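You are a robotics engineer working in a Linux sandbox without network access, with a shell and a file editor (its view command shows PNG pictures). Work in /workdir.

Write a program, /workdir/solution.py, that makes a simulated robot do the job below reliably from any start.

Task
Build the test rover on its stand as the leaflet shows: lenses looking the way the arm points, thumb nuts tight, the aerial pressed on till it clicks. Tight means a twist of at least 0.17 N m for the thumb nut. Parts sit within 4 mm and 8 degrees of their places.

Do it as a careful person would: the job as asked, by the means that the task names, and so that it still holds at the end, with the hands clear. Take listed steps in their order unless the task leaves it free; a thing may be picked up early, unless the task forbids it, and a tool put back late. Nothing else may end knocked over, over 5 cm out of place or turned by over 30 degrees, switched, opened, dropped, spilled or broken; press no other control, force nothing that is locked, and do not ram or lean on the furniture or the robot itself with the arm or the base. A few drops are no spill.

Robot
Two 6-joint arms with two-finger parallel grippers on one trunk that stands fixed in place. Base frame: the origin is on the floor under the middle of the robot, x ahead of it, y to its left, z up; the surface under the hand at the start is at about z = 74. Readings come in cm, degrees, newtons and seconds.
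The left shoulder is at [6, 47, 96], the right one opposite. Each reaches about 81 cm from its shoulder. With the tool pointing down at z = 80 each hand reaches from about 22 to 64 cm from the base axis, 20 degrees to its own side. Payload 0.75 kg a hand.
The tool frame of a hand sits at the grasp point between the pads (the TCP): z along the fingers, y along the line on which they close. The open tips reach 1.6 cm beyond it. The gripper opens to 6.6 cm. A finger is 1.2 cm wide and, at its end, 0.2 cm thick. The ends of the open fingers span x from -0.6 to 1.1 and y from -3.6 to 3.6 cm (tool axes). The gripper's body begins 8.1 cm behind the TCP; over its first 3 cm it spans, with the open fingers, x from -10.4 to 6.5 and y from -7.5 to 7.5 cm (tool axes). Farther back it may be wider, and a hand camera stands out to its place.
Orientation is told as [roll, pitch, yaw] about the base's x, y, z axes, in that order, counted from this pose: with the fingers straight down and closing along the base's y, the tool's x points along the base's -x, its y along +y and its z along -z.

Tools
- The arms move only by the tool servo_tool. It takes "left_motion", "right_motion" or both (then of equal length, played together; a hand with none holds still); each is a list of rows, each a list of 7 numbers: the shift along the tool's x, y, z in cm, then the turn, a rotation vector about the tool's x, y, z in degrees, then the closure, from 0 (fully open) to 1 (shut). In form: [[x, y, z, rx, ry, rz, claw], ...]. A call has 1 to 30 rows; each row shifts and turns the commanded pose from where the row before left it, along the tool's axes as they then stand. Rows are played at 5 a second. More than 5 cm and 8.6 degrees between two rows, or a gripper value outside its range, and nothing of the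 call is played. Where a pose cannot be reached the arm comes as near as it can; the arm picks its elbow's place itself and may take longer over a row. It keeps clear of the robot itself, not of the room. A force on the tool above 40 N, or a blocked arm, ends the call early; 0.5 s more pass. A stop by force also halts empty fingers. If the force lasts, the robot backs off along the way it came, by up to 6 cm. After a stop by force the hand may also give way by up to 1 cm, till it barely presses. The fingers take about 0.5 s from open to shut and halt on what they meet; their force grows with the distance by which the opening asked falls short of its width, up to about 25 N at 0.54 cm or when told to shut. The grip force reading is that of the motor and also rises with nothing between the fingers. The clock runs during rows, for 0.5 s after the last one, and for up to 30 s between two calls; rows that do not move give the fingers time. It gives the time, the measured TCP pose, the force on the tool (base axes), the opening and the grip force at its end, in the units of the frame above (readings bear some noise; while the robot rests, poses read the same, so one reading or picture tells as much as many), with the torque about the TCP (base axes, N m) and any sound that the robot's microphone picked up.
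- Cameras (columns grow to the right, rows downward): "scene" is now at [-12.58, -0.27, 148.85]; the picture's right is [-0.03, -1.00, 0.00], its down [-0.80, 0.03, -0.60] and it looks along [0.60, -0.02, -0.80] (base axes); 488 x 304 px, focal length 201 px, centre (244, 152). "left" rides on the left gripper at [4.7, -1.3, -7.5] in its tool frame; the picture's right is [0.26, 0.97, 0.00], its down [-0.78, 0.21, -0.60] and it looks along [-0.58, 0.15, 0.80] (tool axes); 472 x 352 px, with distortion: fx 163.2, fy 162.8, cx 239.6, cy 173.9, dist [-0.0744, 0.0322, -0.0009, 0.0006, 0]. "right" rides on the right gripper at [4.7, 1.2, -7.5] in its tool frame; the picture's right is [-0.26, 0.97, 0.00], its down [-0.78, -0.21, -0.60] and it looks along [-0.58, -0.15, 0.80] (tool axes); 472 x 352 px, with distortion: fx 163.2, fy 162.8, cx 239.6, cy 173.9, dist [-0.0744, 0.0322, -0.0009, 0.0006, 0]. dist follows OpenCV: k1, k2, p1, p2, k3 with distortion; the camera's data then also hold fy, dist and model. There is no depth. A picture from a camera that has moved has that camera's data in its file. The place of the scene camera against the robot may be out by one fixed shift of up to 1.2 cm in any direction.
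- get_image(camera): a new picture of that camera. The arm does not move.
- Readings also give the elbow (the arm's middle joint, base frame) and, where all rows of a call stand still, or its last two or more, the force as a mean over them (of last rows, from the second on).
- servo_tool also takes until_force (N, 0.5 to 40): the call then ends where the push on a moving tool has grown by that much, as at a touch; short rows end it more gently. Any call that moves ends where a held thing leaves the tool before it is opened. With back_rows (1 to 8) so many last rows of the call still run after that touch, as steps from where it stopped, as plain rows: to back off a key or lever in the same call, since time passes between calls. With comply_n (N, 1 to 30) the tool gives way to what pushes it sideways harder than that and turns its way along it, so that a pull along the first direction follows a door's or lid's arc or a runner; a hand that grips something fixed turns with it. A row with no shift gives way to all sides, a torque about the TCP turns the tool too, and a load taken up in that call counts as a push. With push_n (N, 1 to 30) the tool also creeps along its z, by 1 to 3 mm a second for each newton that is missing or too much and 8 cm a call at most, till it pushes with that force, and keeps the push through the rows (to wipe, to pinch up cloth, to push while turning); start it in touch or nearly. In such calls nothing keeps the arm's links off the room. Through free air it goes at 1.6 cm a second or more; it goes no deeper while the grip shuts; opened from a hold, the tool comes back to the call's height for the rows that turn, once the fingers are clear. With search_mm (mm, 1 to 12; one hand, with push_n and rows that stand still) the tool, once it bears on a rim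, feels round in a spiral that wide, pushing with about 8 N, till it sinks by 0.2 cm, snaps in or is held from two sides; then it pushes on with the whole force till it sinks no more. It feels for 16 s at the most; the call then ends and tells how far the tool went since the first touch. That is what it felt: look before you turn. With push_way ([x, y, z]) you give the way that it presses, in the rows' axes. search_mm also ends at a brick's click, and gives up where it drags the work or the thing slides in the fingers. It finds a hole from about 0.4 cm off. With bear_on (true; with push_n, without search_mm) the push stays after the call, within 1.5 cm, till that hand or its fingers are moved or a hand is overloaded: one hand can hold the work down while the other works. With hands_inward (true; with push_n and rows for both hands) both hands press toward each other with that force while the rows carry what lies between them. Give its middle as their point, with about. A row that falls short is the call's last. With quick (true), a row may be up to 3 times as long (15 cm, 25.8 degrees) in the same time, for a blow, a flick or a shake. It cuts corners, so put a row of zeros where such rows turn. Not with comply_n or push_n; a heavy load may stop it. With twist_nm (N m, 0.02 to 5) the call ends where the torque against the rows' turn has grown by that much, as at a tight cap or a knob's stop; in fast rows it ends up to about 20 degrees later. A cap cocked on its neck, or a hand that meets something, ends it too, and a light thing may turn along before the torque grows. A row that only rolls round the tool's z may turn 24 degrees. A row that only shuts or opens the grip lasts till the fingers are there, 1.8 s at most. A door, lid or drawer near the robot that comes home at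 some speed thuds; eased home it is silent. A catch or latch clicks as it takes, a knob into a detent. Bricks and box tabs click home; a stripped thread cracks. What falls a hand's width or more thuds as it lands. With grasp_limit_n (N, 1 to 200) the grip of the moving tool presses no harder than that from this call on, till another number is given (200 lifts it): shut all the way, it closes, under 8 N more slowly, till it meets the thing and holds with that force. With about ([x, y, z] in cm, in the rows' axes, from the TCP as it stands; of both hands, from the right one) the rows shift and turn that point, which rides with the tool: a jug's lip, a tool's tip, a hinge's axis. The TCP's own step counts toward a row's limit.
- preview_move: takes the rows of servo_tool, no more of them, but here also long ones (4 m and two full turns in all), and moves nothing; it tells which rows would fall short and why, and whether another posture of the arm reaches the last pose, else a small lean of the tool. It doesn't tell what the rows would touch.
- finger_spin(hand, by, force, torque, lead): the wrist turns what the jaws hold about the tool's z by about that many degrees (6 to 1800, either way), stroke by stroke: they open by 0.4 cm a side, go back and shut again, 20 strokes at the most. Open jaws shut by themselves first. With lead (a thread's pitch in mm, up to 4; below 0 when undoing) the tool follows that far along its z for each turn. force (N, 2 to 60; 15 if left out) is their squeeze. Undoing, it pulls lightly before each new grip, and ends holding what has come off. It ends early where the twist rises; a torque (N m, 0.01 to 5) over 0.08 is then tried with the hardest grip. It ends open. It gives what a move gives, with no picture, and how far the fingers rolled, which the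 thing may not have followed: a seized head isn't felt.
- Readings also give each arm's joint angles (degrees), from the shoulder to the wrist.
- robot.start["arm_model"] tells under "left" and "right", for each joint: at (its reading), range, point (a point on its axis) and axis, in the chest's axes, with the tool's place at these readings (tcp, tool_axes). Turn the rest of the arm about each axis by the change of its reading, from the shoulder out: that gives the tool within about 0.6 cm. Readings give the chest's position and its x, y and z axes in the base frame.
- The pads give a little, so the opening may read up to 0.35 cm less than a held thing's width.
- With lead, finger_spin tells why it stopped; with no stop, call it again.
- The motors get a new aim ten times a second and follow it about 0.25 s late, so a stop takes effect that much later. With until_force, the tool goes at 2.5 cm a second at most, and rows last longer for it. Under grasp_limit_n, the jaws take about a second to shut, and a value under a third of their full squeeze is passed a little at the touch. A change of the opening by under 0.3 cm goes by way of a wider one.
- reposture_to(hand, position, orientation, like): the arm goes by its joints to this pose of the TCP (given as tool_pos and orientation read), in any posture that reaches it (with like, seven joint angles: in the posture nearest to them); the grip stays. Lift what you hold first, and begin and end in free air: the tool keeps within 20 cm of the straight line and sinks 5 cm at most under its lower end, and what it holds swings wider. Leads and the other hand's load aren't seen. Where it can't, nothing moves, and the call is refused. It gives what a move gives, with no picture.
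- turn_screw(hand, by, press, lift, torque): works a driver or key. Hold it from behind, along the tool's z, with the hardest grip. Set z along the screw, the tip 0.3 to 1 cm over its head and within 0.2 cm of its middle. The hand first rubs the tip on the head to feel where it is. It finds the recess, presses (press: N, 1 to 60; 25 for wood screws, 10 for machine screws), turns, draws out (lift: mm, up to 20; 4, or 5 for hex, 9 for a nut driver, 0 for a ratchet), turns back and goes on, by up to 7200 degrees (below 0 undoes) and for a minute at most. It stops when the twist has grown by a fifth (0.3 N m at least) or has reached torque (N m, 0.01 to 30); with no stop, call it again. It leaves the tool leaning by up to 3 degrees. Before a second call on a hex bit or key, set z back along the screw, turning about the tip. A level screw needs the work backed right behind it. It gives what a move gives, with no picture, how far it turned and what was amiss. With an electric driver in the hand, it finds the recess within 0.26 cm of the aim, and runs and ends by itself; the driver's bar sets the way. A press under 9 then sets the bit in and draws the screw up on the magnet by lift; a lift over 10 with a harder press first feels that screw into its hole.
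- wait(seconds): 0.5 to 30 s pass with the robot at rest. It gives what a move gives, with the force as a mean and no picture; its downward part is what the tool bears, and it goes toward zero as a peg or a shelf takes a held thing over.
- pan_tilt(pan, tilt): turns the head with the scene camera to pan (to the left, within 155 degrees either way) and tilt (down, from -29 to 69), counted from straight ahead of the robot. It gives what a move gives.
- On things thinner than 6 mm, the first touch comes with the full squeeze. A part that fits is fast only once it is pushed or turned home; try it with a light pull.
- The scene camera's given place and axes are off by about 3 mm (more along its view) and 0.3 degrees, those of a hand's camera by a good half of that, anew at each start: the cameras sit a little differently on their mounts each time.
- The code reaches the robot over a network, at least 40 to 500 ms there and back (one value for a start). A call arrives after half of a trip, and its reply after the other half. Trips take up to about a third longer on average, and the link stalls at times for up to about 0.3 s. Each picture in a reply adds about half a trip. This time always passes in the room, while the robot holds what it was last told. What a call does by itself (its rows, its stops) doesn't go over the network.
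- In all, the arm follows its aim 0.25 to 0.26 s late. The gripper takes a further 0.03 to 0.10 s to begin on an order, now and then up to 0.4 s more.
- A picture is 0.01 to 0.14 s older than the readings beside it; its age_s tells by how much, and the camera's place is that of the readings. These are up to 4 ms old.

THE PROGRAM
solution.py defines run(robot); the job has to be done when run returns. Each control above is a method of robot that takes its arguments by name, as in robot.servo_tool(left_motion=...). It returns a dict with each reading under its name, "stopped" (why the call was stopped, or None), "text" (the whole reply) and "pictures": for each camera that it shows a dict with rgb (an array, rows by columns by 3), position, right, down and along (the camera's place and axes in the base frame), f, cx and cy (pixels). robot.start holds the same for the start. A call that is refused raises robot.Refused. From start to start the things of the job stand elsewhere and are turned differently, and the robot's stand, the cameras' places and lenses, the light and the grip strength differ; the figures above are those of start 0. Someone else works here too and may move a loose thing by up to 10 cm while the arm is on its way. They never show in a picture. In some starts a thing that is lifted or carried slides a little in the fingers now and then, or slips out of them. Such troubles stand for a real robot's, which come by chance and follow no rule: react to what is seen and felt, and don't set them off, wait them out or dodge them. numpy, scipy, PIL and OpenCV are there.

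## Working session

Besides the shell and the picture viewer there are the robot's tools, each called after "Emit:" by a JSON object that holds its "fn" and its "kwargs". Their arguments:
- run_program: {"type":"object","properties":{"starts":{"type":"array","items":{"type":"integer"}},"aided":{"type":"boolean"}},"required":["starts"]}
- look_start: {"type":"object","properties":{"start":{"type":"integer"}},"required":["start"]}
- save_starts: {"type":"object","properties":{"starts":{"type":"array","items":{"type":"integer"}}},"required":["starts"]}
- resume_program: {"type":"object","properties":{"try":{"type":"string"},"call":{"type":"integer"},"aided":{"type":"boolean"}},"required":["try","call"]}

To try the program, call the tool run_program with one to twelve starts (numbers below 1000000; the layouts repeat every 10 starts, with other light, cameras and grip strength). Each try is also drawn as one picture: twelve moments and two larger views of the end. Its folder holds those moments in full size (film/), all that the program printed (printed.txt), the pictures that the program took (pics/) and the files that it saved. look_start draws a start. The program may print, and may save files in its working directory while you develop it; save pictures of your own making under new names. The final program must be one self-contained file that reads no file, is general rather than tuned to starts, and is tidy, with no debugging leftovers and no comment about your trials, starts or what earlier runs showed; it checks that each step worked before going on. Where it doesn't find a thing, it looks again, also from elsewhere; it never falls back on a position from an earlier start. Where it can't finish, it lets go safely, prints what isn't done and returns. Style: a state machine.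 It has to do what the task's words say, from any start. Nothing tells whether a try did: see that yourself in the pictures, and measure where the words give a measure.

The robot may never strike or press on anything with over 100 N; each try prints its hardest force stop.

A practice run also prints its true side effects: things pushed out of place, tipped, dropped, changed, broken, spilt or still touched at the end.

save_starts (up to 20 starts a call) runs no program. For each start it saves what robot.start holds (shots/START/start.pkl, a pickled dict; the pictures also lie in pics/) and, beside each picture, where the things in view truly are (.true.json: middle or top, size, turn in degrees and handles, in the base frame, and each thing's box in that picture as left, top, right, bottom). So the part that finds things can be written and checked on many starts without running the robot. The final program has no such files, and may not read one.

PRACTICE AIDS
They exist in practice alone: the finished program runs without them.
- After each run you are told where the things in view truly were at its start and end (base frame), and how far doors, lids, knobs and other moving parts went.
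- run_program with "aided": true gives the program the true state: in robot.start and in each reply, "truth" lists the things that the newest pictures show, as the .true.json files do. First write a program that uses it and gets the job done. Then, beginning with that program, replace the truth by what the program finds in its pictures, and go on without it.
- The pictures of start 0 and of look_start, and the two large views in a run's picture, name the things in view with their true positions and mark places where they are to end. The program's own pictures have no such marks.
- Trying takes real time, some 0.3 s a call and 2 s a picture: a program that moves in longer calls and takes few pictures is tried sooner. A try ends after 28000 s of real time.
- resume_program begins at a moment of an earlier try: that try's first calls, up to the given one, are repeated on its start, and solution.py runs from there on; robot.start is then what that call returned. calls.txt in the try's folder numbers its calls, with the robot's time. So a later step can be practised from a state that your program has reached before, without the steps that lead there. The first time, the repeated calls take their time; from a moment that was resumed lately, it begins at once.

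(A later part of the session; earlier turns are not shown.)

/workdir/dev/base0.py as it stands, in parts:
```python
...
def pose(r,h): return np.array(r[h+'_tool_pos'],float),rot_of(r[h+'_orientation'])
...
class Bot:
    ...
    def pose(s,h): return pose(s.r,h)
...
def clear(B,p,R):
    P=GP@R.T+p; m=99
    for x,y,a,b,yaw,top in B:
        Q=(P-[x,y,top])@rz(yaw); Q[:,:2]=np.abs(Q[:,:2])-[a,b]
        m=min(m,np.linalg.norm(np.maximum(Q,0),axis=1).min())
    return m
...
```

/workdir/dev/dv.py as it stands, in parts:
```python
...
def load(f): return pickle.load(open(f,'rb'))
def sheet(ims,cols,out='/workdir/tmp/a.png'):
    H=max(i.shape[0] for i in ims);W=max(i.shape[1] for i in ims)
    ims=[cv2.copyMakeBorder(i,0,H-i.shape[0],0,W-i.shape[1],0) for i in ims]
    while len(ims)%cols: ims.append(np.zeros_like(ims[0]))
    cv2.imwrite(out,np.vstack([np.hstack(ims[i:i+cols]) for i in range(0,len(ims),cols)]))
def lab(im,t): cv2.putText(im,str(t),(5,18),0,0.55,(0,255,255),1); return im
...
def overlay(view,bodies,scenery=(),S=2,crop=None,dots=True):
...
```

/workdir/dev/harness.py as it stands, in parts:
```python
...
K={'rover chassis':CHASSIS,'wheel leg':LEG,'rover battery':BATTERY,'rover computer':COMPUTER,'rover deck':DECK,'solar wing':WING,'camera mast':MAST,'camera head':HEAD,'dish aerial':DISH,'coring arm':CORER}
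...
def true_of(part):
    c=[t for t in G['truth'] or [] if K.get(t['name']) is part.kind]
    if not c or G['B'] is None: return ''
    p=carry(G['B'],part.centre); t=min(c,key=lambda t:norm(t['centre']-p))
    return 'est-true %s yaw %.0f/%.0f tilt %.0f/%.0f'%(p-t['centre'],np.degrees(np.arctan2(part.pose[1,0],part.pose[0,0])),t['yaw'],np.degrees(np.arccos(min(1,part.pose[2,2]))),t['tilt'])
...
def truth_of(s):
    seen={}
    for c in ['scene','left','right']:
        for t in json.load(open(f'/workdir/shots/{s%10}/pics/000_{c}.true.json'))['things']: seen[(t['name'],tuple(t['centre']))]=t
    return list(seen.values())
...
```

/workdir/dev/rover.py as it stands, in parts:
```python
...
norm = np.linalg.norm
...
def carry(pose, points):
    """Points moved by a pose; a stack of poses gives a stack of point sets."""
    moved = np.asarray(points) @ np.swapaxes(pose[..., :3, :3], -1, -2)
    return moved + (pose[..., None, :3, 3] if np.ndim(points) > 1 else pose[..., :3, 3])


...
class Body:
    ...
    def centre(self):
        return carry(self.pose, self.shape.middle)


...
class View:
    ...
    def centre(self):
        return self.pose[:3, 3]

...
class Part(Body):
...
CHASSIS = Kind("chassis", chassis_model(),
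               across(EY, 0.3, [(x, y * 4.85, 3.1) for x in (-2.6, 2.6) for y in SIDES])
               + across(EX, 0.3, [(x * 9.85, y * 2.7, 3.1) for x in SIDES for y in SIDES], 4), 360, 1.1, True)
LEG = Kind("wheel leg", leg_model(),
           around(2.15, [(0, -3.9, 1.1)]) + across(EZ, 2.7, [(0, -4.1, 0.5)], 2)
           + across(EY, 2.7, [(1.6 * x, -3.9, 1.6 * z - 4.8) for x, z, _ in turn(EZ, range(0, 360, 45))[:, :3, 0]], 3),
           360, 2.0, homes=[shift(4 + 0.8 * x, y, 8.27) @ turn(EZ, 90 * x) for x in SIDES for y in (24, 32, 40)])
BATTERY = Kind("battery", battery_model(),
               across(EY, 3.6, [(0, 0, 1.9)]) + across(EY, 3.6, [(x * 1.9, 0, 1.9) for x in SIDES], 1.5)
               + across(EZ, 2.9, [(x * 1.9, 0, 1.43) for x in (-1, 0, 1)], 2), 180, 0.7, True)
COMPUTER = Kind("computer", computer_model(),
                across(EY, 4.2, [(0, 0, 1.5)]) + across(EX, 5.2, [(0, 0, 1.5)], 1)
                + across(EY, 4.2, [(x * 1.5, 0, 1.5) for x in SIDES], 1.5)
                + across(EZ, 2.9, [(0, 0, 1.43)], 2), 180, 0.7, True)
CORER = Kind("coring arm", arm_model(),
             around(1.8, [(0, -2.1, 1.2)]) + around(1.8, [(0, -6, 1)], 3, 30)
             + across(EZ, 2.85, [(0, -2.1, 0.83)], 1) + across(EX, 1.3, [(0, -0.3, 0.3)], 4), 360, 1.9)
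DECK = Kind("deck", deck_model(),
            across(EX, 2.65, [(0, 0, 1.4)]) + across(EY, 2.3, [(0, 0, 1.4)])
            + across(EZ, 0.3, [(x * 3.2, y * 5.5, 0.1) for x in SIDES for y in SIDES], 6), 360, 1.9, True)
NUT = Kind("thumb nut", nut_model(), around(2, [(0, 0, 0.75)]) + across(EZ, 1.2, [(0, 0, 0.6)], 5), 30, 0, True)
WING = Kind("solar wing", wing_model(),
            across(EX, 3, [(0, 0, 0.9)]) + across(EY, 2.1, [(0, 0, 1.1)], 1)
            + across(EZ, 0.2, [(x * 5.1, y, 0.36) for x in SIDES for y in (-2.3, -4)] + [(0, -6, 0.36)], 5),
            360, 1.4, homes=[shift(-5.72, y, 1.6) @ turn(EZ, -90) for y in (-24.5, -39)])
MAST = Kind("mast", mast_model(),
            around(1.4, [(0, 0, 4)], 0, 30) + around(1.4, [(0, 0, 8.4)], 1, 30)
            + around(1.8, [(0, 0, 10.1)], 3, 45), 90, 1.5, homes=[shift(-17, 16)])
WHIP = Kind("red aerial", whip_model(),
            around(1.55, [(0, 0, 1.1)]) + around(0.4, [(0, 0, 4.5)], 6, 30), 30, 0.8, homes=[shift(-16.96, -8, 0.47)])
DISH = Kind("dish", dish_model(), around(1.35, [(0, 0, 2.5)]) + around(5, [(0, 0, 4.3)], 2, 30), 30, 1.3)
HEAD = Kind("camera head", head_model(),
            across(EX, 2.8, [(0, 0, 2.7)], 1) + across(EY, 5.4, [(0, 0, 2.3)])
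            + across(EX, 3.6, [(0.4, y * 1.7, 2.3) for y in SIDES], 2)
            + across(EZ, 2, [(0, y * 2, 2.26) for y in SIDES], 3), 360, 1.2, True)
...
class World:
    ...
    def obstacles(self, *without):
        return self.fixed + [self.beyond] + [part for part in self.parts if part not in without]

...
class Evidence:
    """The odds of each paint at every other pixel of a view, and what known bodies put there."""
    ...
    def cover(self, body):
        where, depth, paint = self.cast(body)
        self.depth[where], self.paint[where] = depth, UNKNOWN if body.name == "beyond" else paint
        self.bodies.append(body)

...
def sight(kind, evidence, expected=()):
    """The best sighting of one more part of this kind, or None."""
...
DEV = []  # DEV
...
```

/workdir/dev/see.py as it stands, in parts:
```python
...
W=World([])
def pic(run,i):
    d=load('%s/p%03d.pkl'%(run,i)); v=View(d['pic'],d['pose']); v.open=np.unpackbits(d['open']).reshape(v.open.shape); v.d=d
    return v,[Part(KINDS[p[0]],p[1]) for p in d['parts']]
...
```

Emit:
{"fn": "run_program", "kwargs": {"starts": [0,1,2,3,4,5,6,7,8,9], "aided": true}}

```text
start 0: the program ran to its end; ended at 29 s after 22 calls; force stops 0; side effects: none; picture: runs/017_start0/film.png
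truly, at the start (base frame, cm): rover chassis middle [41.9, 15.0, 78.1], turned -90.0 degrees; wheel leg middle [66.8, 22.6, 79.9], turned -7.0 degrees; wheel leg middle [56.8, 15.7, 80.4], turned -90.0 degrees; wheel leg middle [50.5, 5.3, 78.9], turned -174.0 degrees; wheel leg middle [53.5, 33.0, 78.8], turned -22.0 degrees; wheel leg middle [63.2, 15.7, 80.4], turned 90.0 degrees; wheel leg middle [63.2, 7.7, 80.4], turned 90.0 degrees; rover battery middle [44.5, -26.9, 76.5], turned -56.0 degrees; rover computer middle [38.3, -52.0, 76.5], turned 82.0 degrees; rover deck middle [60.5, -50.3, 76.3], turned -90.0 degrees; solar wing middle [47.3, -40.8, 76.7], turned -90.0 degrees; solar wing middle [47.3, -55.3, 76.7], turned -90.0 degrees; camera mast middle [39.0, -0.3, 80.8], turned -90.0 degrees; camera head middle [34.1, -10.0, 76.7], turned 167.0 degrees; dish aerial middle [32.3, -20.4, 76.3], turned -112.0 degrees; coring arm middle [35.8, -32.2, 75.9], turned 116.0 degrees
truly, at the end (base frame, cm): rover chassis middle [41.9, 15.0, 78.1], turned -90.0 degrees; wheel leg middle [66.8, 22.6, 79.9], turned -7.0 degrees; wheel leg middle [56.8, 15.7, 80.4], turned -90.0 degrees; wheel leg middle [50.5, 5.3, 78.9], turned -174.0 degrees; wheel leg middle [53.5, 33.0, 78.8], turned -22.0 degrees; wheel leg middle [63.2, 15.7, 80.4], turned 90.0 degrees; wheel leg middle [63.2, 7.7, 80.4], turned 90.0 degrees; rover battery middle [44.5, -26.9, 76.5], turned -56.0 degrees; rover computer middle [38.3, -52.0, 76.5], turned 82.0 degrees; rover deck middle [60.5, -50.3, 76.3], turned -90.0 degrees; solar wing middle [47.3, -40.8, 76.7], turned -90.0 degrees; solar wing middle [47.3, -55.3, 76.7], turned -90.0 degrees; camera mast middle [39.0, -0.3, 80.8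], turned -90.0 degrees; camera head middle [34.1, -10.0, 76.7], turned 167.0 degrees; dish aerial middle [32.3, -20.4, 76.3], turned -112.0 degrees; coring arm middle [35.8, -32.2, 75.9], turned 116.0 degrees

start 1: the program ran to its end; ended at 32 s after 22 calls; force stops 0; side effects: none; picture: runs/017_start1/film.png
truly, at the start (base frame, cm): rover chassis middle [42.0, 35.0, 78.1], turned -90.0 degrees; wheel leg middle [56.8, 43.7, 80.4], turned -90.0 degrees; wheel leg middle [56.8, 35.7, 80.4], turned -90.0 degrees; wheel leg middle [58.4, 19.6, 79.8], turned -154.0 degrees; wheel leg middle [63.2, 43.7, 80.4], turned 90.0 degrees; wheel leg middle [63.2, 35.7, 80.4], turned 90.0 degrees; wheel leg middle [63.2, 27.7, 80.4], turned 90.0 degrees; rover battery middle [34.1, -34.8, 76.5], turned 20.0 degrees; rover computer middle [38.5, -25.3, 76.5], turned -90.0 degrees; rover deck middle [60.5, -30.3, 76.3], turned -90.0 degrees; solar wing middle [47.3, -20.8, 76.7], turned -90.0 degrees; solar wing middle [47.3, -35.3, 76.7], turned -90.0 degrees; camera mast middle [39.0, 19.7, 80.8], turned -90.0 degrees; camera head middle [45.6, 17.0, 76.7], turned -88.0 degrees; dish aerial middle [43.7, -1.5, 77.3], turned -88.0 degrees; coring arm middle [32.4, 15.9, 75.0], turned 61.0 degrees
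truly, at the end (base frame, cm): rover chassis middle [42.0, 35.0, 78.1], turned -90.0 degrees; wheel leg middle [56.8, 43.7, 80.4], turned -90.0 degrees; wheel leg middle [56.8, 35.7, 80.4], turned -90.0 degrees; wheel leg middle [58.4, 19.6, 79.8], turned -154.0 degrees; wheel leg middle [63.2, 43.7, 80.4], turned 90.0 degrees; wheel leg middle [63.2, 35.7, 80.4], turned 90.0 degrees; wheel leg middle [63.2, 27.7, 80.4], turned 90.0 degrees; rover battery middle [34.1, -34.8, 76.5], turned 20.0 degrees; rover computer middle [38.5, -25.3, 76.5], turned -90.0 degrees; rover deck middle [60.5, -30.3, 76.3], turned -90.0 degrees; solar wing middle [47.3, -20.8, 76.7], turned -90.0 degrees; solar wing middle [47.3, -35.3, 76.7], turned -90.0 degrees; camera mast middle [39.0, 19.7, 80.8], turned -90.0 degrees; camera head middle [45.6, 17.0, 76.7], turned -88.0 degrees; dish aerial middle [43.7, -1.5, 77.3], turned -88.0 degrees; coring arm middle [32.4, 15.9, 75.0], turned 61.0 degrees

start 2: the program ran to its end; ended at 31 s after 22 calls; force stops 0; side effects: none; picture: runs/017_start2/film.png
truly, at the start (base frame, cm): rover chassis middle [40.4, 28.7, 78.1], turned -132.0 degrees; wheel leg middle [57.8, 41.3, 78.8], turned -177.0 degrees; wheel leg middle [47.7, 11.2, 79.8], turned 93.0 degrees; wheel leg middle [63.0, 9.1, 79.8], turned 167.0 degrees; wheel leg middle [63.2, 33.7, 80.4], turned 90.0 degrees; wheel leg middle [63.2, 25.7, 80.4], turned 90.0 degrees; wheel leg middle [63.2, 17.7, 80.4], turned 90.0 degrees; rover battery middle [36.6, -49.5, 76.5], turned -150.0 degrees; rover computer middle [44.0, -20.1, 76.5], turned -179.0 degrees; rover deck middle [60.5, -40.3, 76.3], turned -90.0 degrees; solar wing middle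 [47.3, -30.8, 76.7], turned -90.0 degrees; solar wing middle [47.3, -45.3, 76.7], turned -90.0 degrees; camera mast middle [39.0, 9.7, 80.8], turned -90.0 degrees; camera head middle [45.1, -7.4, 76.7], turned 86.0 degrees; dish aerial middle [34.8, -7.0, 77.3], turned 42.0 degrees; coring arm middle [35.7, -26.6, 75.9], turned -31.0 degrees
truly, at the end (base frame, cm): rover chassis middle [40.4, 28.7, 78.1], turned -132.0 degrees; wheel leg middle [57.8, 41.3, 78.8], turned -177.0 degrees; wheel leg middle [47.7, 11.2, 79.8], turned 93.0 degrees; wheel leg middle [63.0, 9.1, 79.8], turned 167.0 degrees; wheel leg middle [63.2, 33.7, 80.4], turned 90.0 degrees; wheel leg middle [63.2, 25.7, 80.4], turned 90.0 degrees; wheel leg middle [63.2, 17.7, 80.4], turned 90.0 degrees; rover battery middle [36.6, -49.5, 76.5], turned -150.0 degrees; rover computer middle [44.0, -20.1, 76.5], turned -179.0 degrees; rover deck middle [60.5, -40.3, 76.3], turned -90.0 degrees; solar wing middle [47.3, -30.8, 76.7], turned -90.0 degrees; solar wing middle [47.3, -45.3, 76.7], turned -90.0 degrees; camera mast middle [39.0, 9.7, 80.8], turned -90.0 degrees; camera head middle [45.1, -7.4, 76.7], turned 86.0 degrees; dish aerial middle [34.8, -7.0, 77.3], turned 42.0 degrees; coring arm middle [35.7, -26.6, 75.9], turned -31.0 degrees

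start 3: the program ran to its end; ended at 39 s after 22 calls; force stops 0; side effects: none; picture: runs/017_start3/film.png
truly, at the start (base frame, cm): rover chassis middle [37.0, 30.0, 78.1], turned -90.0 degrees; wheel leg middle [49.7, 41.4, 79.8], turned 169.0 degrees; wheel leg middle [51.8, 30.7, 80.4], turned -90.0 degrees; wheel leg middle [48.0, 14.5, 77.4], turned -100.0 degrees; wheel leg middle [58.2, 38.7, 80.4], turned 90.0 degrees; wheel leg middle [58.2, 30.7, 80.4], turned 90.0 degrees; wheel leg middle [58.2, 22.7, 80.4], turned 90.0 degrees; rover battery middle [31.3, -43.4, 76.5], turned 147.0 degrees; rover computer middle [39.8, -12.0, 76.5], turned -129.0 degrees; rover deck middle [55.5, -35.3, 76.3], turned -90.0 degrees; solar wing middle [42.3, -25.8, 76.7], turned -90.0 degrees; solar wing middle [42.3, -40.3, 76.7], turned -90.0 degrees; camera mast middle [34.0, 14.7, 80.8], turned -90.0 degrees; camera head middle [38.5, 1.8, 76.7], turned 54.0 degrees; dish aerial middle [39.3, 14.6, 77.3], turned -12.0 degrees; coring arm middle [30.1, -13.3, 75.9], turned -46.0 degrees
truly, at the end (base frame, cm): rover chassis middle [37.0, 30.0, 78.1], turned -90.0 degrees; wheel leg middle [49.7, 41.4, 79.8], turned 169.0 degrees; wheel leg middle [51.8, 30.7, 80.4], turned -90.0 degrees; wheel leg middle [48.0, 14.5, 77.4], turned -100.0 degrees; wheel leg middle [58.2, 38.7, 80.4], turned 90.0 degrees; wheel leg middle [58.2, 30.7, 80.4], turned 90.0 degrees; wheel leg middle [58.2, 22.7, 80.4], turned 90.0 degrees; rover battery middle [31.3, -43.4, 76.5], turned 147.0 degrees; rover computer middle [39.8, -12.0, 76.5], turned -129.0 degrees; rover deck middle [55.5, -35.3, 76.3], turned -90.0 degrees; solar wing middle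 [42.3, -25.8, 76.7], turned -90.0 degrees; solar wing middle [42.3, -40.3, 76.7], turned -90.0 degrees; camera mast middle [34.0, 14.7, 80.8], turned -90.0 degrees; camera head middle [38.5, 1.8, 76.7], turned 54.0 degrees; dish aerial middle [39.3, 14.6, 77.3], turned -12.0 degrees; coring arm middle [30.1, -13.3, 75.9], turned -46.0 degrees

start 4: the program ran to its end; ended at 34 s after 22 calls; force stops 0; side effects: none; picture: runs/017_start4/film.png
truly, at the start (base frame, cm): rover chassis middle [44.9, 9.4, 78.1], turned -85.0 degrees; wheel leg middle [56.8, 13.7, 80.4], turned -90.0 degrees; wheel leg middle [56.8, 5.7, 80.4], turned -90.0 degrees; wheel leg middle [56.8, -2.3, 80.4], turned -90.0 degrees; wheel leg middle [57.2, 22.1, 78.8], turned -93.0 degrees; wheel leg middle [63.2, 5.7, 80.4], turned 90.0 degrees; wheel leg middle [63.2, -2.3, 80.4], turned 90.0 degrees; rover battery middle [36.0, -62.0, 76.5], turned 19.0 degrees; rover computer middle [44.8, -25.7, 76.5], turned 4.0 degrees; rover deck middle [60.5, -60.3, 76.3], turned -90.0 degrees; solar wing middle [47.0, -56.7, 76.4], turned -112.0 degrees; solar wing middle [38.1, -74.3, 75.2], turned -88.0 degrees; camera mast middle [39.0, -10.3, 80.8], turned -90.0 degrees; camera head middle [45.6, -18.5, 76.7], turned 145.0 degrees; dish aerial middle [33.0, -39.2, 76.3], turned -4.0 degrees; coring arm middle [47.2, -38.9, 75.9], turned 153.0 degrees
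truly, at the end (base frame, cm): rover chassis middle [44.9, 9.4, 78.1], turned -85.0 degrees; wheel leg middle [56.8, 13.7, 80.4], turned -90.0 degrees; wheel leg middle [56.8, 5.7, 80.4], turned -90.0 degrees; wheel leg middle [56.8, -2.3, 80.4], turned -90.0 degrees; wheel leg middle [57.2, 22.1, 78.8], turned -93.0 degrees; wheel leg middle [63.2, 5.7, 80.4], turned 90.0 degrees; wheel leg middle [63.2, -2.3, 80.4], turned 90.0 degrees; rover battery middle [36.0, -62.0, 76.5], turned 19.0 degrees; rover computer middle [44.8, -25.7, 76.5], turned 4.0 degrees; rover deck middle [60.5, -60.3, 76.3], turned -90.0 degrees; solar wing middle [47.0, -56.7, 76.4], turned -112.0 degrees; solar wing middle [38.1, -74.3, 75.2], turned -88.0 degrees; camera mast middle [39.0, -10.3, 80.8], turned -90.0 degrees; camera head middle [45.6, -18.5, 76.7], turned 145.0 degrees; dish aerial middle [33.0, -39.2, 76.3], turned -4.0 degrees; coring arm middle [47.2, -38.9, 75.9], turned 153.0 degrees

start 5: the program ran to its end; ended at 34 s after 22 calls; force stops 0; side effects: none; picture: runs/017_start5/film.png
truly, at the start (base frame, cm): rover chassis middle [42.0, 15.0, 78.1], turned -90.0 degrees; wheel leg middle [56.8, 23.7, 80.4], turned -90.0 degrees; wheel leg middle [53.8, 12.6, 80.4], turned 133.0 degrees; wheel leg middle [45.2, -7.2, 79.8], turned -92.0 degrees; wheel leg middle [49.4, 31.5, 78.8], turned 97.0 degrees; wheel leg middle [65.0, 24.2, 80.4], turned -5.0 degrees; wheel leg middle [63.2, 7.7, 80.4], turned 90.0 degrees; rover battery middle [34.8, -60.1, 76.5], turned -112.0 degrees; rover computer middle [56.4, -33.4, 76.5], turned 115.0 degrees; rover deck middle [60.5, -50.3, 76.3], turned -90.0 degrees; solar wing middle [47.3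, -40.8, 76.7], turned -90.0 degrees; solar wing middle [46.9, -56.0, 76.7], turned 84.0 degrees; camera mast middle [39.0, -0.3, 80.8], turned -90.0 degrees; camera head middle [36.4, -10.5, 76.7], turned -143.0 degrees; dish aerial middle [44.7, -23.2, 77.3], turned 87.0 degrees; coring arm middle [38.7, -35.0, 75.9], turned -107.0 degrees
truly, at the end (base frame, cm): rover chassis middle [42.0, 15.0, 78.1], turned -90.0 degrees; wheel leg middle [56.8, 24.1, 80.4], turned -98.0 degrees; wheel leg middle [49.6, 15.2, 79.0], turned 164.0 degrees; wheel leg middle [45.0, -15.9, 77.4], turned 92.0 degrees; wheel leg middle [49.4, 31.5, 78.8], turned 97.0 degrees; wheel leg middle [67.5, 24.2, 80.0], turned -4.0 degrees; wheel leg middle [63.2, 7.7, 80.4], turned 90.0 degrees; rover battery middle [34.8, -60.1, 76.5], turned -112.0 degrees; rover computer middle [56.4, -33.4, 76.5], turned 115.0 degrees; rover deck middle [60.5, -50.3, 76.3], turned -90.0 degrees; solar wing middle [47.3, -40.8, 76.7], turned -90.0 degrees; solar wing middle [46.9, -56.0, 76.7], turned 84.0 degrees; camera mast middle [39.0, -0.3, 80.8], turned -90.0 degrees; camera head middle [36.4, -10.5, 76.7], turned -143.0 degrees; dish aerial middle [44.7, -23.2, 77.3], turned 87.0 degrees; coring arm middle [38.7, -35.0, 75.9], turned -107.0 degrees

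start 6: the program ran to its end; ended at 32 s after 22 calls; force stops 0; side effects: none; picture: runs/017_start6/film.png
truly, at the start (base frame, cm): rover chassis middle [34.5, 33.9, 78.1], turned 73.0 degrees; wheel leg middle [52.1, 47.5, 78.8], turned 10.0 degrees; wheel leg middle [49.1, 37.5, 80.4], turned 109.0 degrees; wheel leg middle [47.5, 13.0, 77.8], turned -99.0 degrees; wheel leg middle [58.2, 38.7, 80.4], turned 90.0 degrees; wheel leg middle [58.2, 30.7, 80.4], turned 90.0 degrees; wheel leg middle [58.2, 22.7, 80.4], turned 90.0 degrees; rover battery middle [51.4, -20.2, 76.5], turned -16.0 degrees; rover computer middle [30.9, -49.4, 76.1], turned -83.0 degrees; rover deck middle [55.5, -35.3, 76.3], turned -90.0 degrees; solar wing middle [42.3, -25.8, 76.7], turned -90.0 degrees; solar wing middle [42.3, -40.3, 76.7], turned -90.0 degrees; camera mast middle [34.0, 14.7, 80.8], turned -90.0 degrees; camera head middle [36.8, 9.1, 76.7], turned 119.0 degrees; dish aerial middle [39.7, -15.9, 77.3], turned 177.0 degrees; coring arm middle [29.5, -32.7, 75.9], turned 23.0 degrees
truly, at the end (base frame, cm): rover chassis middle [34.5, 33.9, 78.1], turned 73.0 degrees; wheel leg middle [52.1, 47.5, 78.8], turned 10.0 degrees; wheel leg middle [49.1, 37.5, 80.4], turned 109.0 degrees; wheel leg middle [47.5, 13.0, 77.8], turned -99.0 degrees; wheel leg middle [58.2, 38.7, 80.4], turned 90.0 degrees; wheel leg middle [58.2, 30.7, 80.4], turned 90.0 degrees; wheel leg middle [58.2, 22.7, 80.4], turned 90.0 degrees; rover battery middle [51.4, -20.2, 76.5], turned -16.0 degrees; rover computer middle [30.9, -49.4, 76.1], turned -83.0 degrees; rover deck middle [55.5, -35.3, 76.3], turned -90.0 degrees; solar wing middle [42.3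, -25.8, 76.7], turned -90.0 degrees; solar wing middle [42.3, -40.3, 76.7], turned -90.0 degrees; camera mast middle [34.0, 14.7, 80.8], turned -90.0 degrees; camera head middle [36.8, 9.1, 76.7], turned 119.0 degrees; dish aerial middle [39.7, -15.9, 77.3], turned 177.0 degrees; coring arm middle [29.5, -32.7, 75.9], turned 23.0 degrees

start 7: the program ran to its end; ended at 27 s after 22 calls; force stops 0; side effects: none; picture: runs/017_start7/film.png
truly, at the start (base frame, cm): rover chassis middle [39.5, 19.6, 78.1], turned -129.0 degrees; wheel leg middle [56.8, 23.7, 80.4], turned -90.0 degrees; wheel leg middle [56.8, 15.7, 80.4], turned -90.0 degrees; wheel leg middle [47.6, -0.3, 79.8], turned 13.0 degrees; wheel leg middle [63.2, 23.7, 80.4], turned 90.0 degrees; wheel leg middle [63.2, 15.7, 80.4], turned 90.0 degrees; wheel leg middle [63.2, 7.7, 80.4], turned 90.0 degrees; rover battery middle [34.0, -64.1, 76.2], turned 79.0 degrees; rover computer middle [37.4, -41.1, 76.5], turned -13.0 degrees; rover deck middle [60.5, -50.3, 76.3], turned -90.0 degrees; solar wing middle [47.3, -40.8, 76.7], turned -90.0 degrees; solar wing middle [45.3, -59.5, 76.1], turned 68.0 degrees; camera mast middle [39.0, -0.3, 80.8], turned -90.0 degrees; camera head middle [35.8, -7.6, 76.7], turned 64.0 degrees; dish aerial middle [33.3, -17.3, 76.3], turned 40.0 degrees; coring arm middle [42.6, -20.7, 75.9], turned 95.0 degrees
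truly, at the end (base frame, cm): rover chassis middle [39.5, 19.6, 78.1], turned -129.0 degrees; wheel leg middle [56.8, 24.0, 80.4], turned -98.0 degrees; wheel leg middle [56.8, 15.7, 80.4], turned -90.0 degrees; wheel leg middle [55.9, 1.6, 77.4], turned -165.0 degrees; wheel leg middle [63.2, 23.7, 80.4], turned 90.0 degrees; wheel leg middle [63.2, 15.7, 80.4], turned 90.0 degrees; wheel leg middle [63.2, 7.7, 80.4], turned 90.0 degrees; rover battery middle [34.0, -64.1, 76.2], turned 79.0 degrees; rover computer middle [37.4, -41.1, 76.5], turned -13.0 degrees; rover deck middle [60.5, -50.3, 76.3], turned -90.0 degrees; solar wing middle [47.3, -40.8, 76.7], turned -90.0 degrees; solar wing middle [45.3, -59.5, 76.1], turned 68.0 degrees; camera mast middle [39.0, -0.3, 80.8], turned -90.0 degrees; camera head middle [35.8, -7.6, 76.7], turned 64.0 degrees; dish aerial middle [33.3, -17.3, 76.3], turned 40.0 degrees; coring arm middle [42.6, -20.7, 75.9], turned 96.0 degrees

start 8: the program ran to its end; ended at 31 s after 22 calls; force stops 0; side effects: none; picture: runs/017_start8/film.png
truly, at the start (base frame, cm): rover chassis middle [37.0, 30.0, 78.1], turned -90.0 degrees; wheel leg middle [40.5, 9.3, 79.8], turned 2.0 degrees; wheel leg middle [51.8, 30.7, 80.4], turned -90.0 degrees; wheel leg middle [51.8, 22.7, 80.4], turned -90.0 degrees; wheel leg middle [47.5, 45.4, 79.8], turned 8.0 degrees; wheel leg middle [58.2, 30.7, 80.4], turned 90.0 degrees; wheel leg middle [58.2, 22.7, 80.4], turned 90.0 degrees; rover battery middle [39.5, -9.2, 76.5], turned -80.0 degrees; rover computer middle [29.6, -21.3, 76.5], turned 17.0 degrees; rover deck middle [55.5, -35.3, 76.3], turned -90.0 degrees; solar wing middle [42.3, -25.8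, 76.7], turned -90.0 degrees; solar wing middle [42.3, -40.3, 76.7], turned -90.0 degrees; camera mast middle [34.0, 14.7, 80.8], turned -90.0 degrees; camera head middle [31.5, 4.0, 76.7], turned 54.0 degrees; dish aerial middle [40.5, 0.5, 77.3], turned 89.0 degrees; coring arm middle [26.1, -30.1, 74.9], turned -55.0 degrees
truly, at the end (base frame, cm): rover chassis middle [37.0, 30.0, 78.1], turned -90.0 degrees; wheel leg middle [40.5, 9.3, 79.8], turned 2.0 degrees; wheel leg middle [51.8, 30.7, 80.4], turned -90.0 degrees; wheel leg middle [51.8, 22.7, 80.4], turned -90.0 degrees; wheel leg middle [47.5, 45.4, 79.8], turned 8.0 degrees; wheel leg middle [58.2, 30.7, 80.4], turned 90.0 degrees; wheel leg middle [58.2, 22.7, 80.4], turned 90.0 degrees; rover battery middle [39.5, -9.2, 76.5], turned -80.0 degrees; rover computer middle [29.6, -21.3, 76.5], turned 17.0 degrees; rover deck middle [55.5, -35.3, 76.3], turned -90.0 degrees; solar wing middle [42.3, -25.8, 76.7], turned -90.0 degrees; solar wing middle [42.3, -40.3, 76.7], turned -90.0 degrees; camera mast middle [34.0, 14.7, 80.8], turned -90.0 degrees; camera head middle [31.5, 4.0, 76.7], turned 54.0 degrees; dish aerial middle [40.5, 0.5, 77.3], turned 89.0 degrees; coring arm middle [26.1, -30.1, 74.9], turned -55.0 degrees

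start 9: the program ran to its end; ended at 33 s after 22 calls; force stops 0; side effects: none; picture: runs/017_start9/film.png
truly, at the start (base frame, cm): rover chassis middle [39.8, 28.6, 78.1], turned -110.0 degrees; wheel leg middle [56.8, 33.7, 80.4], turned -90.0 degrees; wheel leg middle [56.8, 25.7, 80.4], turned -90.0 degrees; wheel leg middle [56.8, 17.7, 80.4], turned -90.0 degrees; wheel leg middle [63.2, 33.7, 80.4], turned 90.0 degrees; wheel leg middle [63.2, 25.7, 80.4], turned 90.0 degrees; wheel leg middle [55.9, 42.0, 78.8], turned -107.0 degrees; rover battery middle [37.9, -51.1, 76.5], turned -42.0 degrees; rover computer middle [33.2, -34.1, 76.3], turned 19.0 degrees; rover deck middle [60.5, -40.3, 76.3], turned -90.0 degrees; solar wing middle [47.3, -30.8, 76.7], turned -90.0 degrees; solar wing middle [47.3, -45.3, 76.7], turned -90.0 degrees; camera mast middle [39.0, 9.7, 80.8], turned -90.0 degrees; camera head middle [45.5, -1.2, 76.7], turned -28.0 degrees; dish aerial middle [32.0, 6.6, 76.3], turned -12.0 degrees; coring arm middle [33.9, -17.7, 76.6], turned -13.0 degrees
truly, at the end (base frame, cm): rover chassis middle [39.8, 28.6, 78.1], turned -110.0 degrees; wheel leg middle [56.8, 33.7, 80.4], turned -90.0 degrees; wheel leg middle [56.8, 25.7, 80.4], turned -90.0 degrees; wheel leg middle [56.8, 17.7, 80.4], turned -90.0 degrees; wheel leg middle [63.2, 33.7, 80.4], turned 90.0 degrees; wheel leg middle [63.2, 25.7, 80.4], turned 90.0 degrees; wheel leg middle [55.9, 42.0, 78.8], turned -107.0 degrees; rover battery middle [37.9, -51.1, 76.5], turned -42.0 degrees; rover computer middle [33.2, -34.1, 76.3], turned 19.0 degrees; rover deck middle [60.5, -40.3, 76.3], turned -90.0 degrees; solar wing middle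 [47.3, -30.8, 76.7], turned -90.0 degrees; solar wing middle [47.3, -45.3, 76.7], turned -90.0 degrees; camera mast middle [39.0, 9.7, 80.8], turned -90.0 degrees; camera head middle [45.5, -1.2, 76.7], turned -28.0 degrees; dish aerial middle [32.0, 6.6, 76.3], turned -12.0 degrees; coring arm middle [33.9, -17.7, 76.6], turned -13.0 degrees
```

```bash
cd /workdir/dev && ./lg 017s5 0 30; cat > t1.py <<'EOF'
from see import *
for s in (5,7):
  for i in range(1,11):
    d=load('/workdir/runs/017_start%d/p%03d.pkl'%(s,i)); print(s,i,d['side'],d['tool'][:3,3].round(),[(t['centre'],t['yaw'],t['tilt']) for t in d['truth'] if t['name']=='wheel leg' and t['centre'][0]<60])
EOF
python3 t1.py; python3 see.py 017_start5 3 4 5 6 7 8 9 10 S=1 n=4 top=352 d=0
```

```text
1 look 1 left .61 cam 3.4 1.85
2 look 2 right .78 cam 2.7 .86
3 travel right [0 -25 100 0 100 50] dq [-.86 -.73 .49 .86 -.08 -.61]
5 travel left [-51 42 54 -18 71 -62] dq [-.16 .37 -1.29 .3 .72 -.31]
6 look 3 left .74 cam .5 .53
7 travel left [-38 51 49 -21 44 -81] dq [.21 -.32 .27 -.03 .27 -.41]
8 look 4 left .95 cam .3 .37
9 travel left [-1 26 117 -98 42 8] dq [-.28 .13 .89 -.23 -.33 .23]
10 look 5 left .57 cam .6 .44
11 travel left [-15 2 127 -49 44 -37] dq [.54 -.63 .2 -.88 .09 .91]
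12 look 6 left .75 cam .3 .38
13 travel left [0 -25 100 0 100 -36] dq [1.25 -.22 .74 -.57 -1.09 .65]
15 travel right [24 9 107 11 64 35] dq [.71 .48 -.2 -.14 -.18 -.35]
16 look 7 right .81 cam .1 .12
17 travel right [9 30 80 25 54 52] dq [-.05 -.01 .17 .27 .53 .45]
18 look 8 right .92 cam .2 .11
19 travel right [-14 36 65 13 76 59] dq [-.12 .8 -.52 .12 .19 -.2]
20 look 9 right .67 cam .8 .56
21 travel right [-21 21 93 12 86 35] dq [.29 .02 .54 -.06 -.76 -.27]
22 look 10 right .63 cam .6 .30
22 END cpu 2
5 1 left [-23.  30.  27.] [([56.8, 23.7, 80.4], -90.0, 0), ([53.8, 12.6, 80.4], 133.0, 0), ([45.2, -7.2, 79.8], -92.0, 0), ([49.4, 31.5, 78.8], 97.0, 0)]
5 2 right [-25.   0.  28.] [([56.8, 23.7, 80.4], -90.0, 0), ([53.8, 12.6, 80.4], 133.0, 0), ([45.2, -7.2, 79.8], -92.0, 0), ([49.4, 31.5, 78.8], 97.0, 0)]
5 3 left [-17.  14.  17.] [([56.8, 23.7, 80.4], -90.0, 0), ([53.8, 12.6, 80.4], 133.0, 0), ([45.2, -7.2, 79.8], -92.0, 0), ([49.4, 31.5, 78.8], 97.0, 0)]
5 4 left [ 1. 18. 15.] [([56.8, 23.7, 80.4], -90.0, 0), ([53.8, 12.6, 80.4], 133.0, 0), ([45.2, -7.2, 79.8], -92.0, 0), ([49.4, 31.5, 78.8], 97.0, 0)]
5 5 left [-4. 48. 10.] [([56.8, 24.1, 80.4], -98.0, 0), ([49.6, 15.2, 79.0], 164.0, 62), ([45.0, -15.9, 77.4], 92.0, 107), ([49.4, 31.5, 78.8], 97.0, 0)]
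5 6 left [-19.  44.  16.] [([56.8, 24.1, 80.4], -98.0, 0), ([49.6, 15.2, 79.0], 164.0, 62), ([45.0, -15.9, 77.4], 92.0, 107), ([49.4, 31.5, 78.8], 97.0, 0)]
5 7 right [-17. -12.  17.] [([56.8, 24.1, 80.4], -98.0, 0), ([49.6, 15.2, 79.0], 164.0, 62), ([45.0, -15.9, 77.4], 92.0, 107), ([49.4, 31.5, 78.8], 97.0, 0)]
5 8 right [  2. -15.  16.] [([56.8, 24.1, 80.4], -98.0, 0), ([49.6, 15.2, 79.0], 164.0, 62), ([45.0, -15.9, 77.4], 92.0, 107), ([49.4, 31.5, 78.8], 97.0, 0)]
5 9 right [  3. -39.  17.] [([56.8, 24.1, 80.4], -98.0, 0), ([49.6, 15.2, 79.0], 164.0, 62), ([45.0, -15.9, 77.4], 92.0, 107), ([49.4, 31.5, 78.8], 97.0, 0)]
5 10 right [-14. -40.  17.] [([56.8, 24.1, 80.4], -98.0, 0), ([49.6, 15.2, 79.0], 164.0, 62), ([45.0, -15.9, 77.4], 92.0, 107), ([49.4, 31.5, 78.8], 97.0, 0)]
7 1 left [-21.  23.  26.] [([56.8, 23.7, 80.4], -90.0, 0), ([56.8, 15.7, 80.4], -90.0, 0), ([47.6, -0.3, 79.8], 13.0, 0)]
7 2 right [-19.  -5.  30.] [([56.8, 23.7, 80.4], -90.0, 0), ([56.8, 15.7, 80.4], -90.0, 0), ([47.6, -0.3, 79.8], 13.0, 0)]
7 3 left [-15.  15.  17.] [([56.8, 23.7, 80.4], -90.0, 0), ([56.8, 15.7, 80.4], -90.0, 0), ([47.6, -0.3, 79.8], 13.0, 0)]
7 4 left [ 3. 19. 15.] [([56.8, 23.7, 80.4], -90.0, 0), ([56.8, 15.7, 80.4], -90.0, 0), ([47.6, -0.3, 79.8], 13.0, 0)]
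7 5 left [-4. 47. 10.] [([56.8, 24.0, 80.4], -98.0, 0), ([56.8, 15.7, 80.4], -90.0, 0), ([50.2, 0.2, 79.5], 13.0, 32)]
7 6 left [-20.  44.  15.] [([56.8, 24.0, 80.4], -98.0, 0), ([56.8, 15.7, 80.4], -90.0, 0), ([55.9, 1.6, 77.4], -165.0, 107)]
7 7 right [-16. -12.  17.] [([56.8, 24.0, 80.4], -98.0, 0), ([56.8, 15.7, 80.4], -90.0, 0), ([55.9, 1.6, 77.4], -165.0, 107)]
7 8 right [  2. -14.  16.] [([56.8, 24.0, 80.4], -98.0, 0), ([56.8, 15.7, 80.4], -90.0, 0), ([55.9, 1.6, 77.4], -165.0, 107)]
7 9 right [  1. -39.  17.] [([56.8, 24.0, 80.4], -98.0, 0), ([56.8, 15.7, 80.4], -90.0, 0), ([55.9, 1.6, 77.4], -165.0, 107)]
7 10 right [-16. -39.  17.] [([56.8, 24.0, 80.4], -98.0, 0), ([56.8, 15.7, 80.4], -90.0, 0), ([55.9, 1.6, 77.4], -165.0, 107)]
```

View /workdir/tmp/a.png

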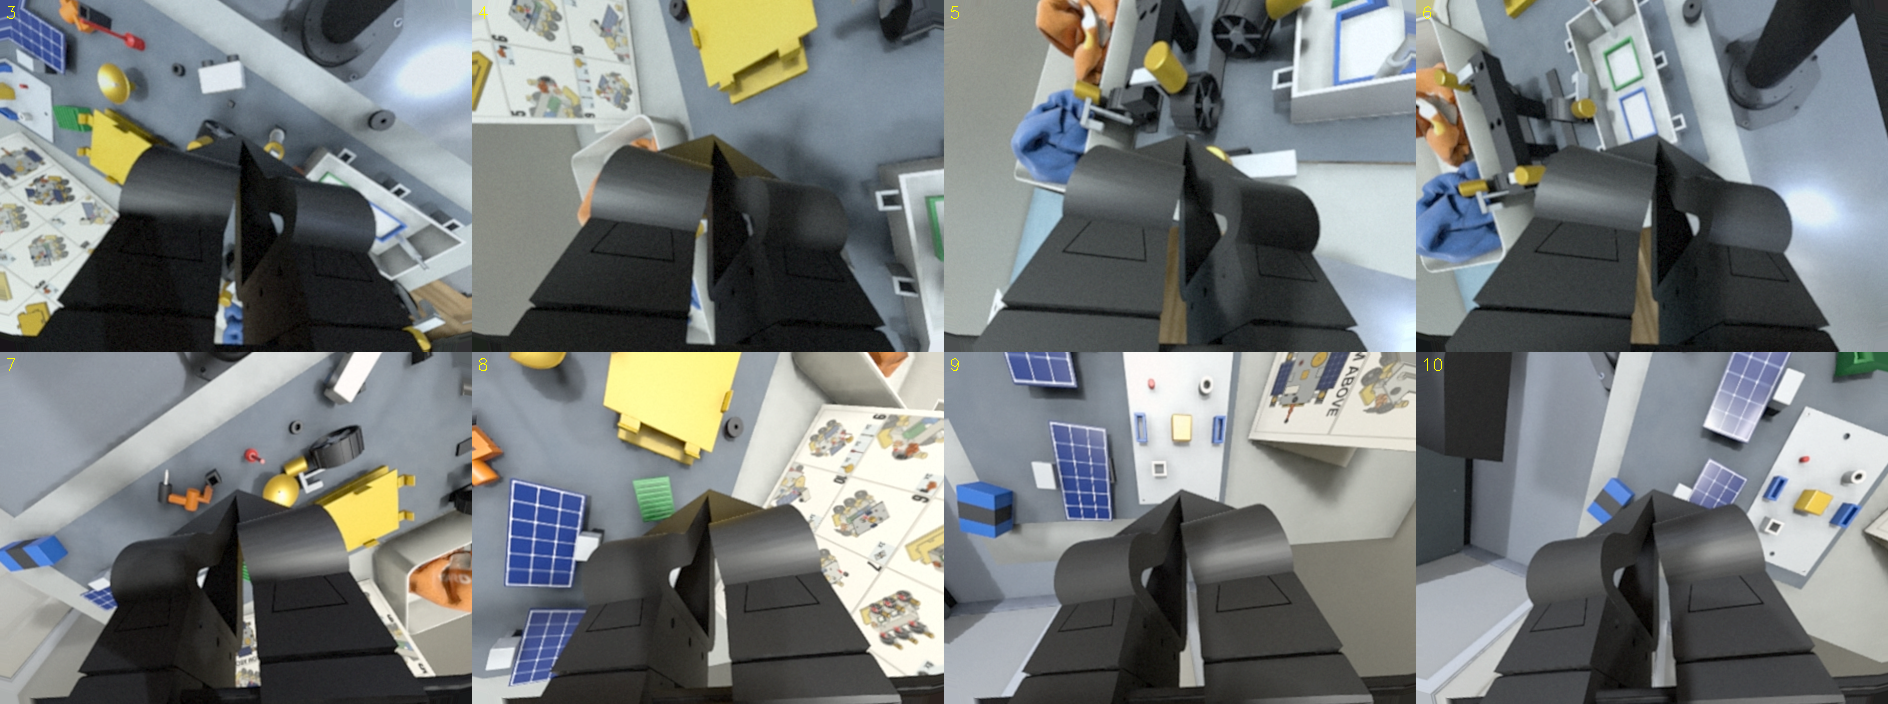

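```bash
cd /workdir/dev && cat > tf.py <<'EOF'
# finder test: tf.py run starts...
from see import *
import harness as H
ORDER=[(CHASSIS,1),(DECK,1),(WING,2),(LEG,6),(BATTERY,1),(COMPUTER,1),(CORER,1),(DISH,1),(MAST,1),(WHIP,1),(HEAD,1),(NUT,2)]
def test(run,s,ids,show=False,verbose=True):
    views=[pic(run,i)[0] for i in ids]; t=time.time(); H.G['B']=views[0].d['B']; tr={}
    for v in views:
        for x in v.d['truth'] or []: tr[x['name'],tuple(x['centre'])]=x
    H.G['truth']=list(tr.values()) or H.truth_of(s)
    ev=[Evidence(v,W.obstacles()) for v in views]; parts=[]; out=[]
    for kind,n in ORDER:
        for _ in range(n):
            t1=time.time(); DEV.clear(); r=sight(kind,ev)
            if not r: out.append('MISSING %s %s'%(kind.name,np.array(max(DEV,default=0)))); break
            p=Part(kind,r.pose); parts.append(p); [e.cover(p) for e in ev]; d=[x for x in DEV if x[0]==r.backing][0]
            c=[x for x in H.G['truth'] if H.K.get(x['name']) is kind]; P=carry(H.G['B'],p.centre); tilt=np.degrees(np.arccos(min(1,p.pose[2,2])))
            bad=True
            if c:
                x=min(c,key=lambda x:norm(x['centre']-P)); yaw=np.degrees(np.arctan2(p.pose[1,0],p.pose[0,0])); m=360/len(kind.twins)
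                bad=norm(x['centre']-P)>.7 or abs(tilt-x['tilt'])>6 or (tilt<60 and m>40 and abs((yaw-x['yaw']+m/2)%m-m/2)>6)
            if bad and kind is not WHIP or verbose: out.append('%s %s sc %.0f %s n%d %.1fs %s'%(kind.name,p.centre.round(1),r.score,np.array(d),len(DEV),time.time()-t1,H.true_of(p) or 'tilt %.0f'%tilt))
    print('start',s,'%.0fs'%(time.time()-t),*out,sep='\n  ',flush=True)
    if show: sheet([lab(overlay(v,W.fixed+parts,S=1.4)[:330].copy(),i) for v,i in zip(views,ids)][-9:],3)
if __name__=='__main__':
    a=[x for x in sys.argv[2:] if x.isdigit()]
    for s in a:
        run='/workdir/runs/%s_start%s'%(sys.argv[1],s); test(run,int(s),range(1,min(13,1+len(glob.glob(run+'/p0*.pkl')))),'show' in sys.argv,'v' in sys.argv)
EOF
python3 tf.py 017 0 v show
```

```text
start
  0
  16s
  MISSING chassis [  0.56  -0.78   2.04 465.95]
  deck [  4.5 -34.1   1.3] sc 22636 [  0.9   -0.45   2.78 556.08] n12 1.2s est-true [ 0.05 -0.08 -0.03] yaw -90/-90 tilt 0/0
  solar wing [ -9.  -24.3   1.8] sc 5049 [  0.62  -0.32   2.91 263.  ] n15 0.9s est-true [-0.27  0.16  0.07] yaw 91/-90 tilt 175/0
  solar wing [ -8.8 -39.    1.7] sc 3942 [  0.64  -0.28   2.82 157.  ] n15 0.7s est-true [-0.09  0.05 -0.03] yaw -91/-90 tilt 0/0
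  wheel leg [ 0.8 32.   5.3] sc 3398 [  0.87  -0.63   1.47 239.  ] n2 0.2s est-true [ 0.04 -0.01 -0.1 ] yaw -90/-90 tilt 1/0
  wheel leg [ 7.1 32.   5.3] sc 1457 [  0.73  -0.52   1.26 150.79] n18 1.0s est-true [-0.06  0.04 -0.11] yaw 90/90 tilt 0/0
  wheel leg [ 7.2 24.1  5.3] sc 167 [ 0.8  -0.64  0.3  62.16] n4 0.1s est-true [ 0.01  0.06 -0.06] yaw 90/90 tilt 0/0
  MISSING wheel leg [  0.86  -0.4    0.02 120.  ]
  battery [-11.5 -10.6   1.5] sc 5446 [  0.96  -0.39   2.76 311.  ] n14 1.4s est-true [ 0.02 -0.01  0.03] yaw -56/-56 tilt 0/0
  computer [-17.7 -35.7   1.5] sc 2229 [  0.91   0.03   3.5  126.  ] n14 1.3s est-true [ 0.02 -0.02 -0.01] yaw -98/82 tilt 0/0
  coring arm [-20.1 -16.    0.9] sc 1916 [  0.93  -0.26   2.99 192.86] n9 1.0s est-true [ 0.07 -0.06  0.01] yaw -75/116 tilt 90/90
  dish [-23.6  -4.2   1.2] sc 2340 [  0.81  -0.3    3.02 112.31] n5 0.9s est-true [ 0.05 -0.07 -0.08] yaw -74/-112 tilt 1/0
  mast [-16.9  16.1   5.8] sc 725 [  0.85  -1.03   1.73 126.  ] n2 0.2s est-true [0.07 0.11 0.04] yaw 1/-90 tilt 0/0
  red aerial [-17.   -8.    4.2] sc 968 [  0.96   0.02   2.27 122.  ] n2 0.2s tilt 0
  MISSING camera head [  0.56  -0.8    2.65 141.  ]
  thumb nut [12.   1.8  1. ] sc 493 [ 0.69  0.03  3.21 57.  ] n10 0.9s tilt 3
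  MISSING thumb nut [ 0.46 -1.1   1.51 48.  ]
```

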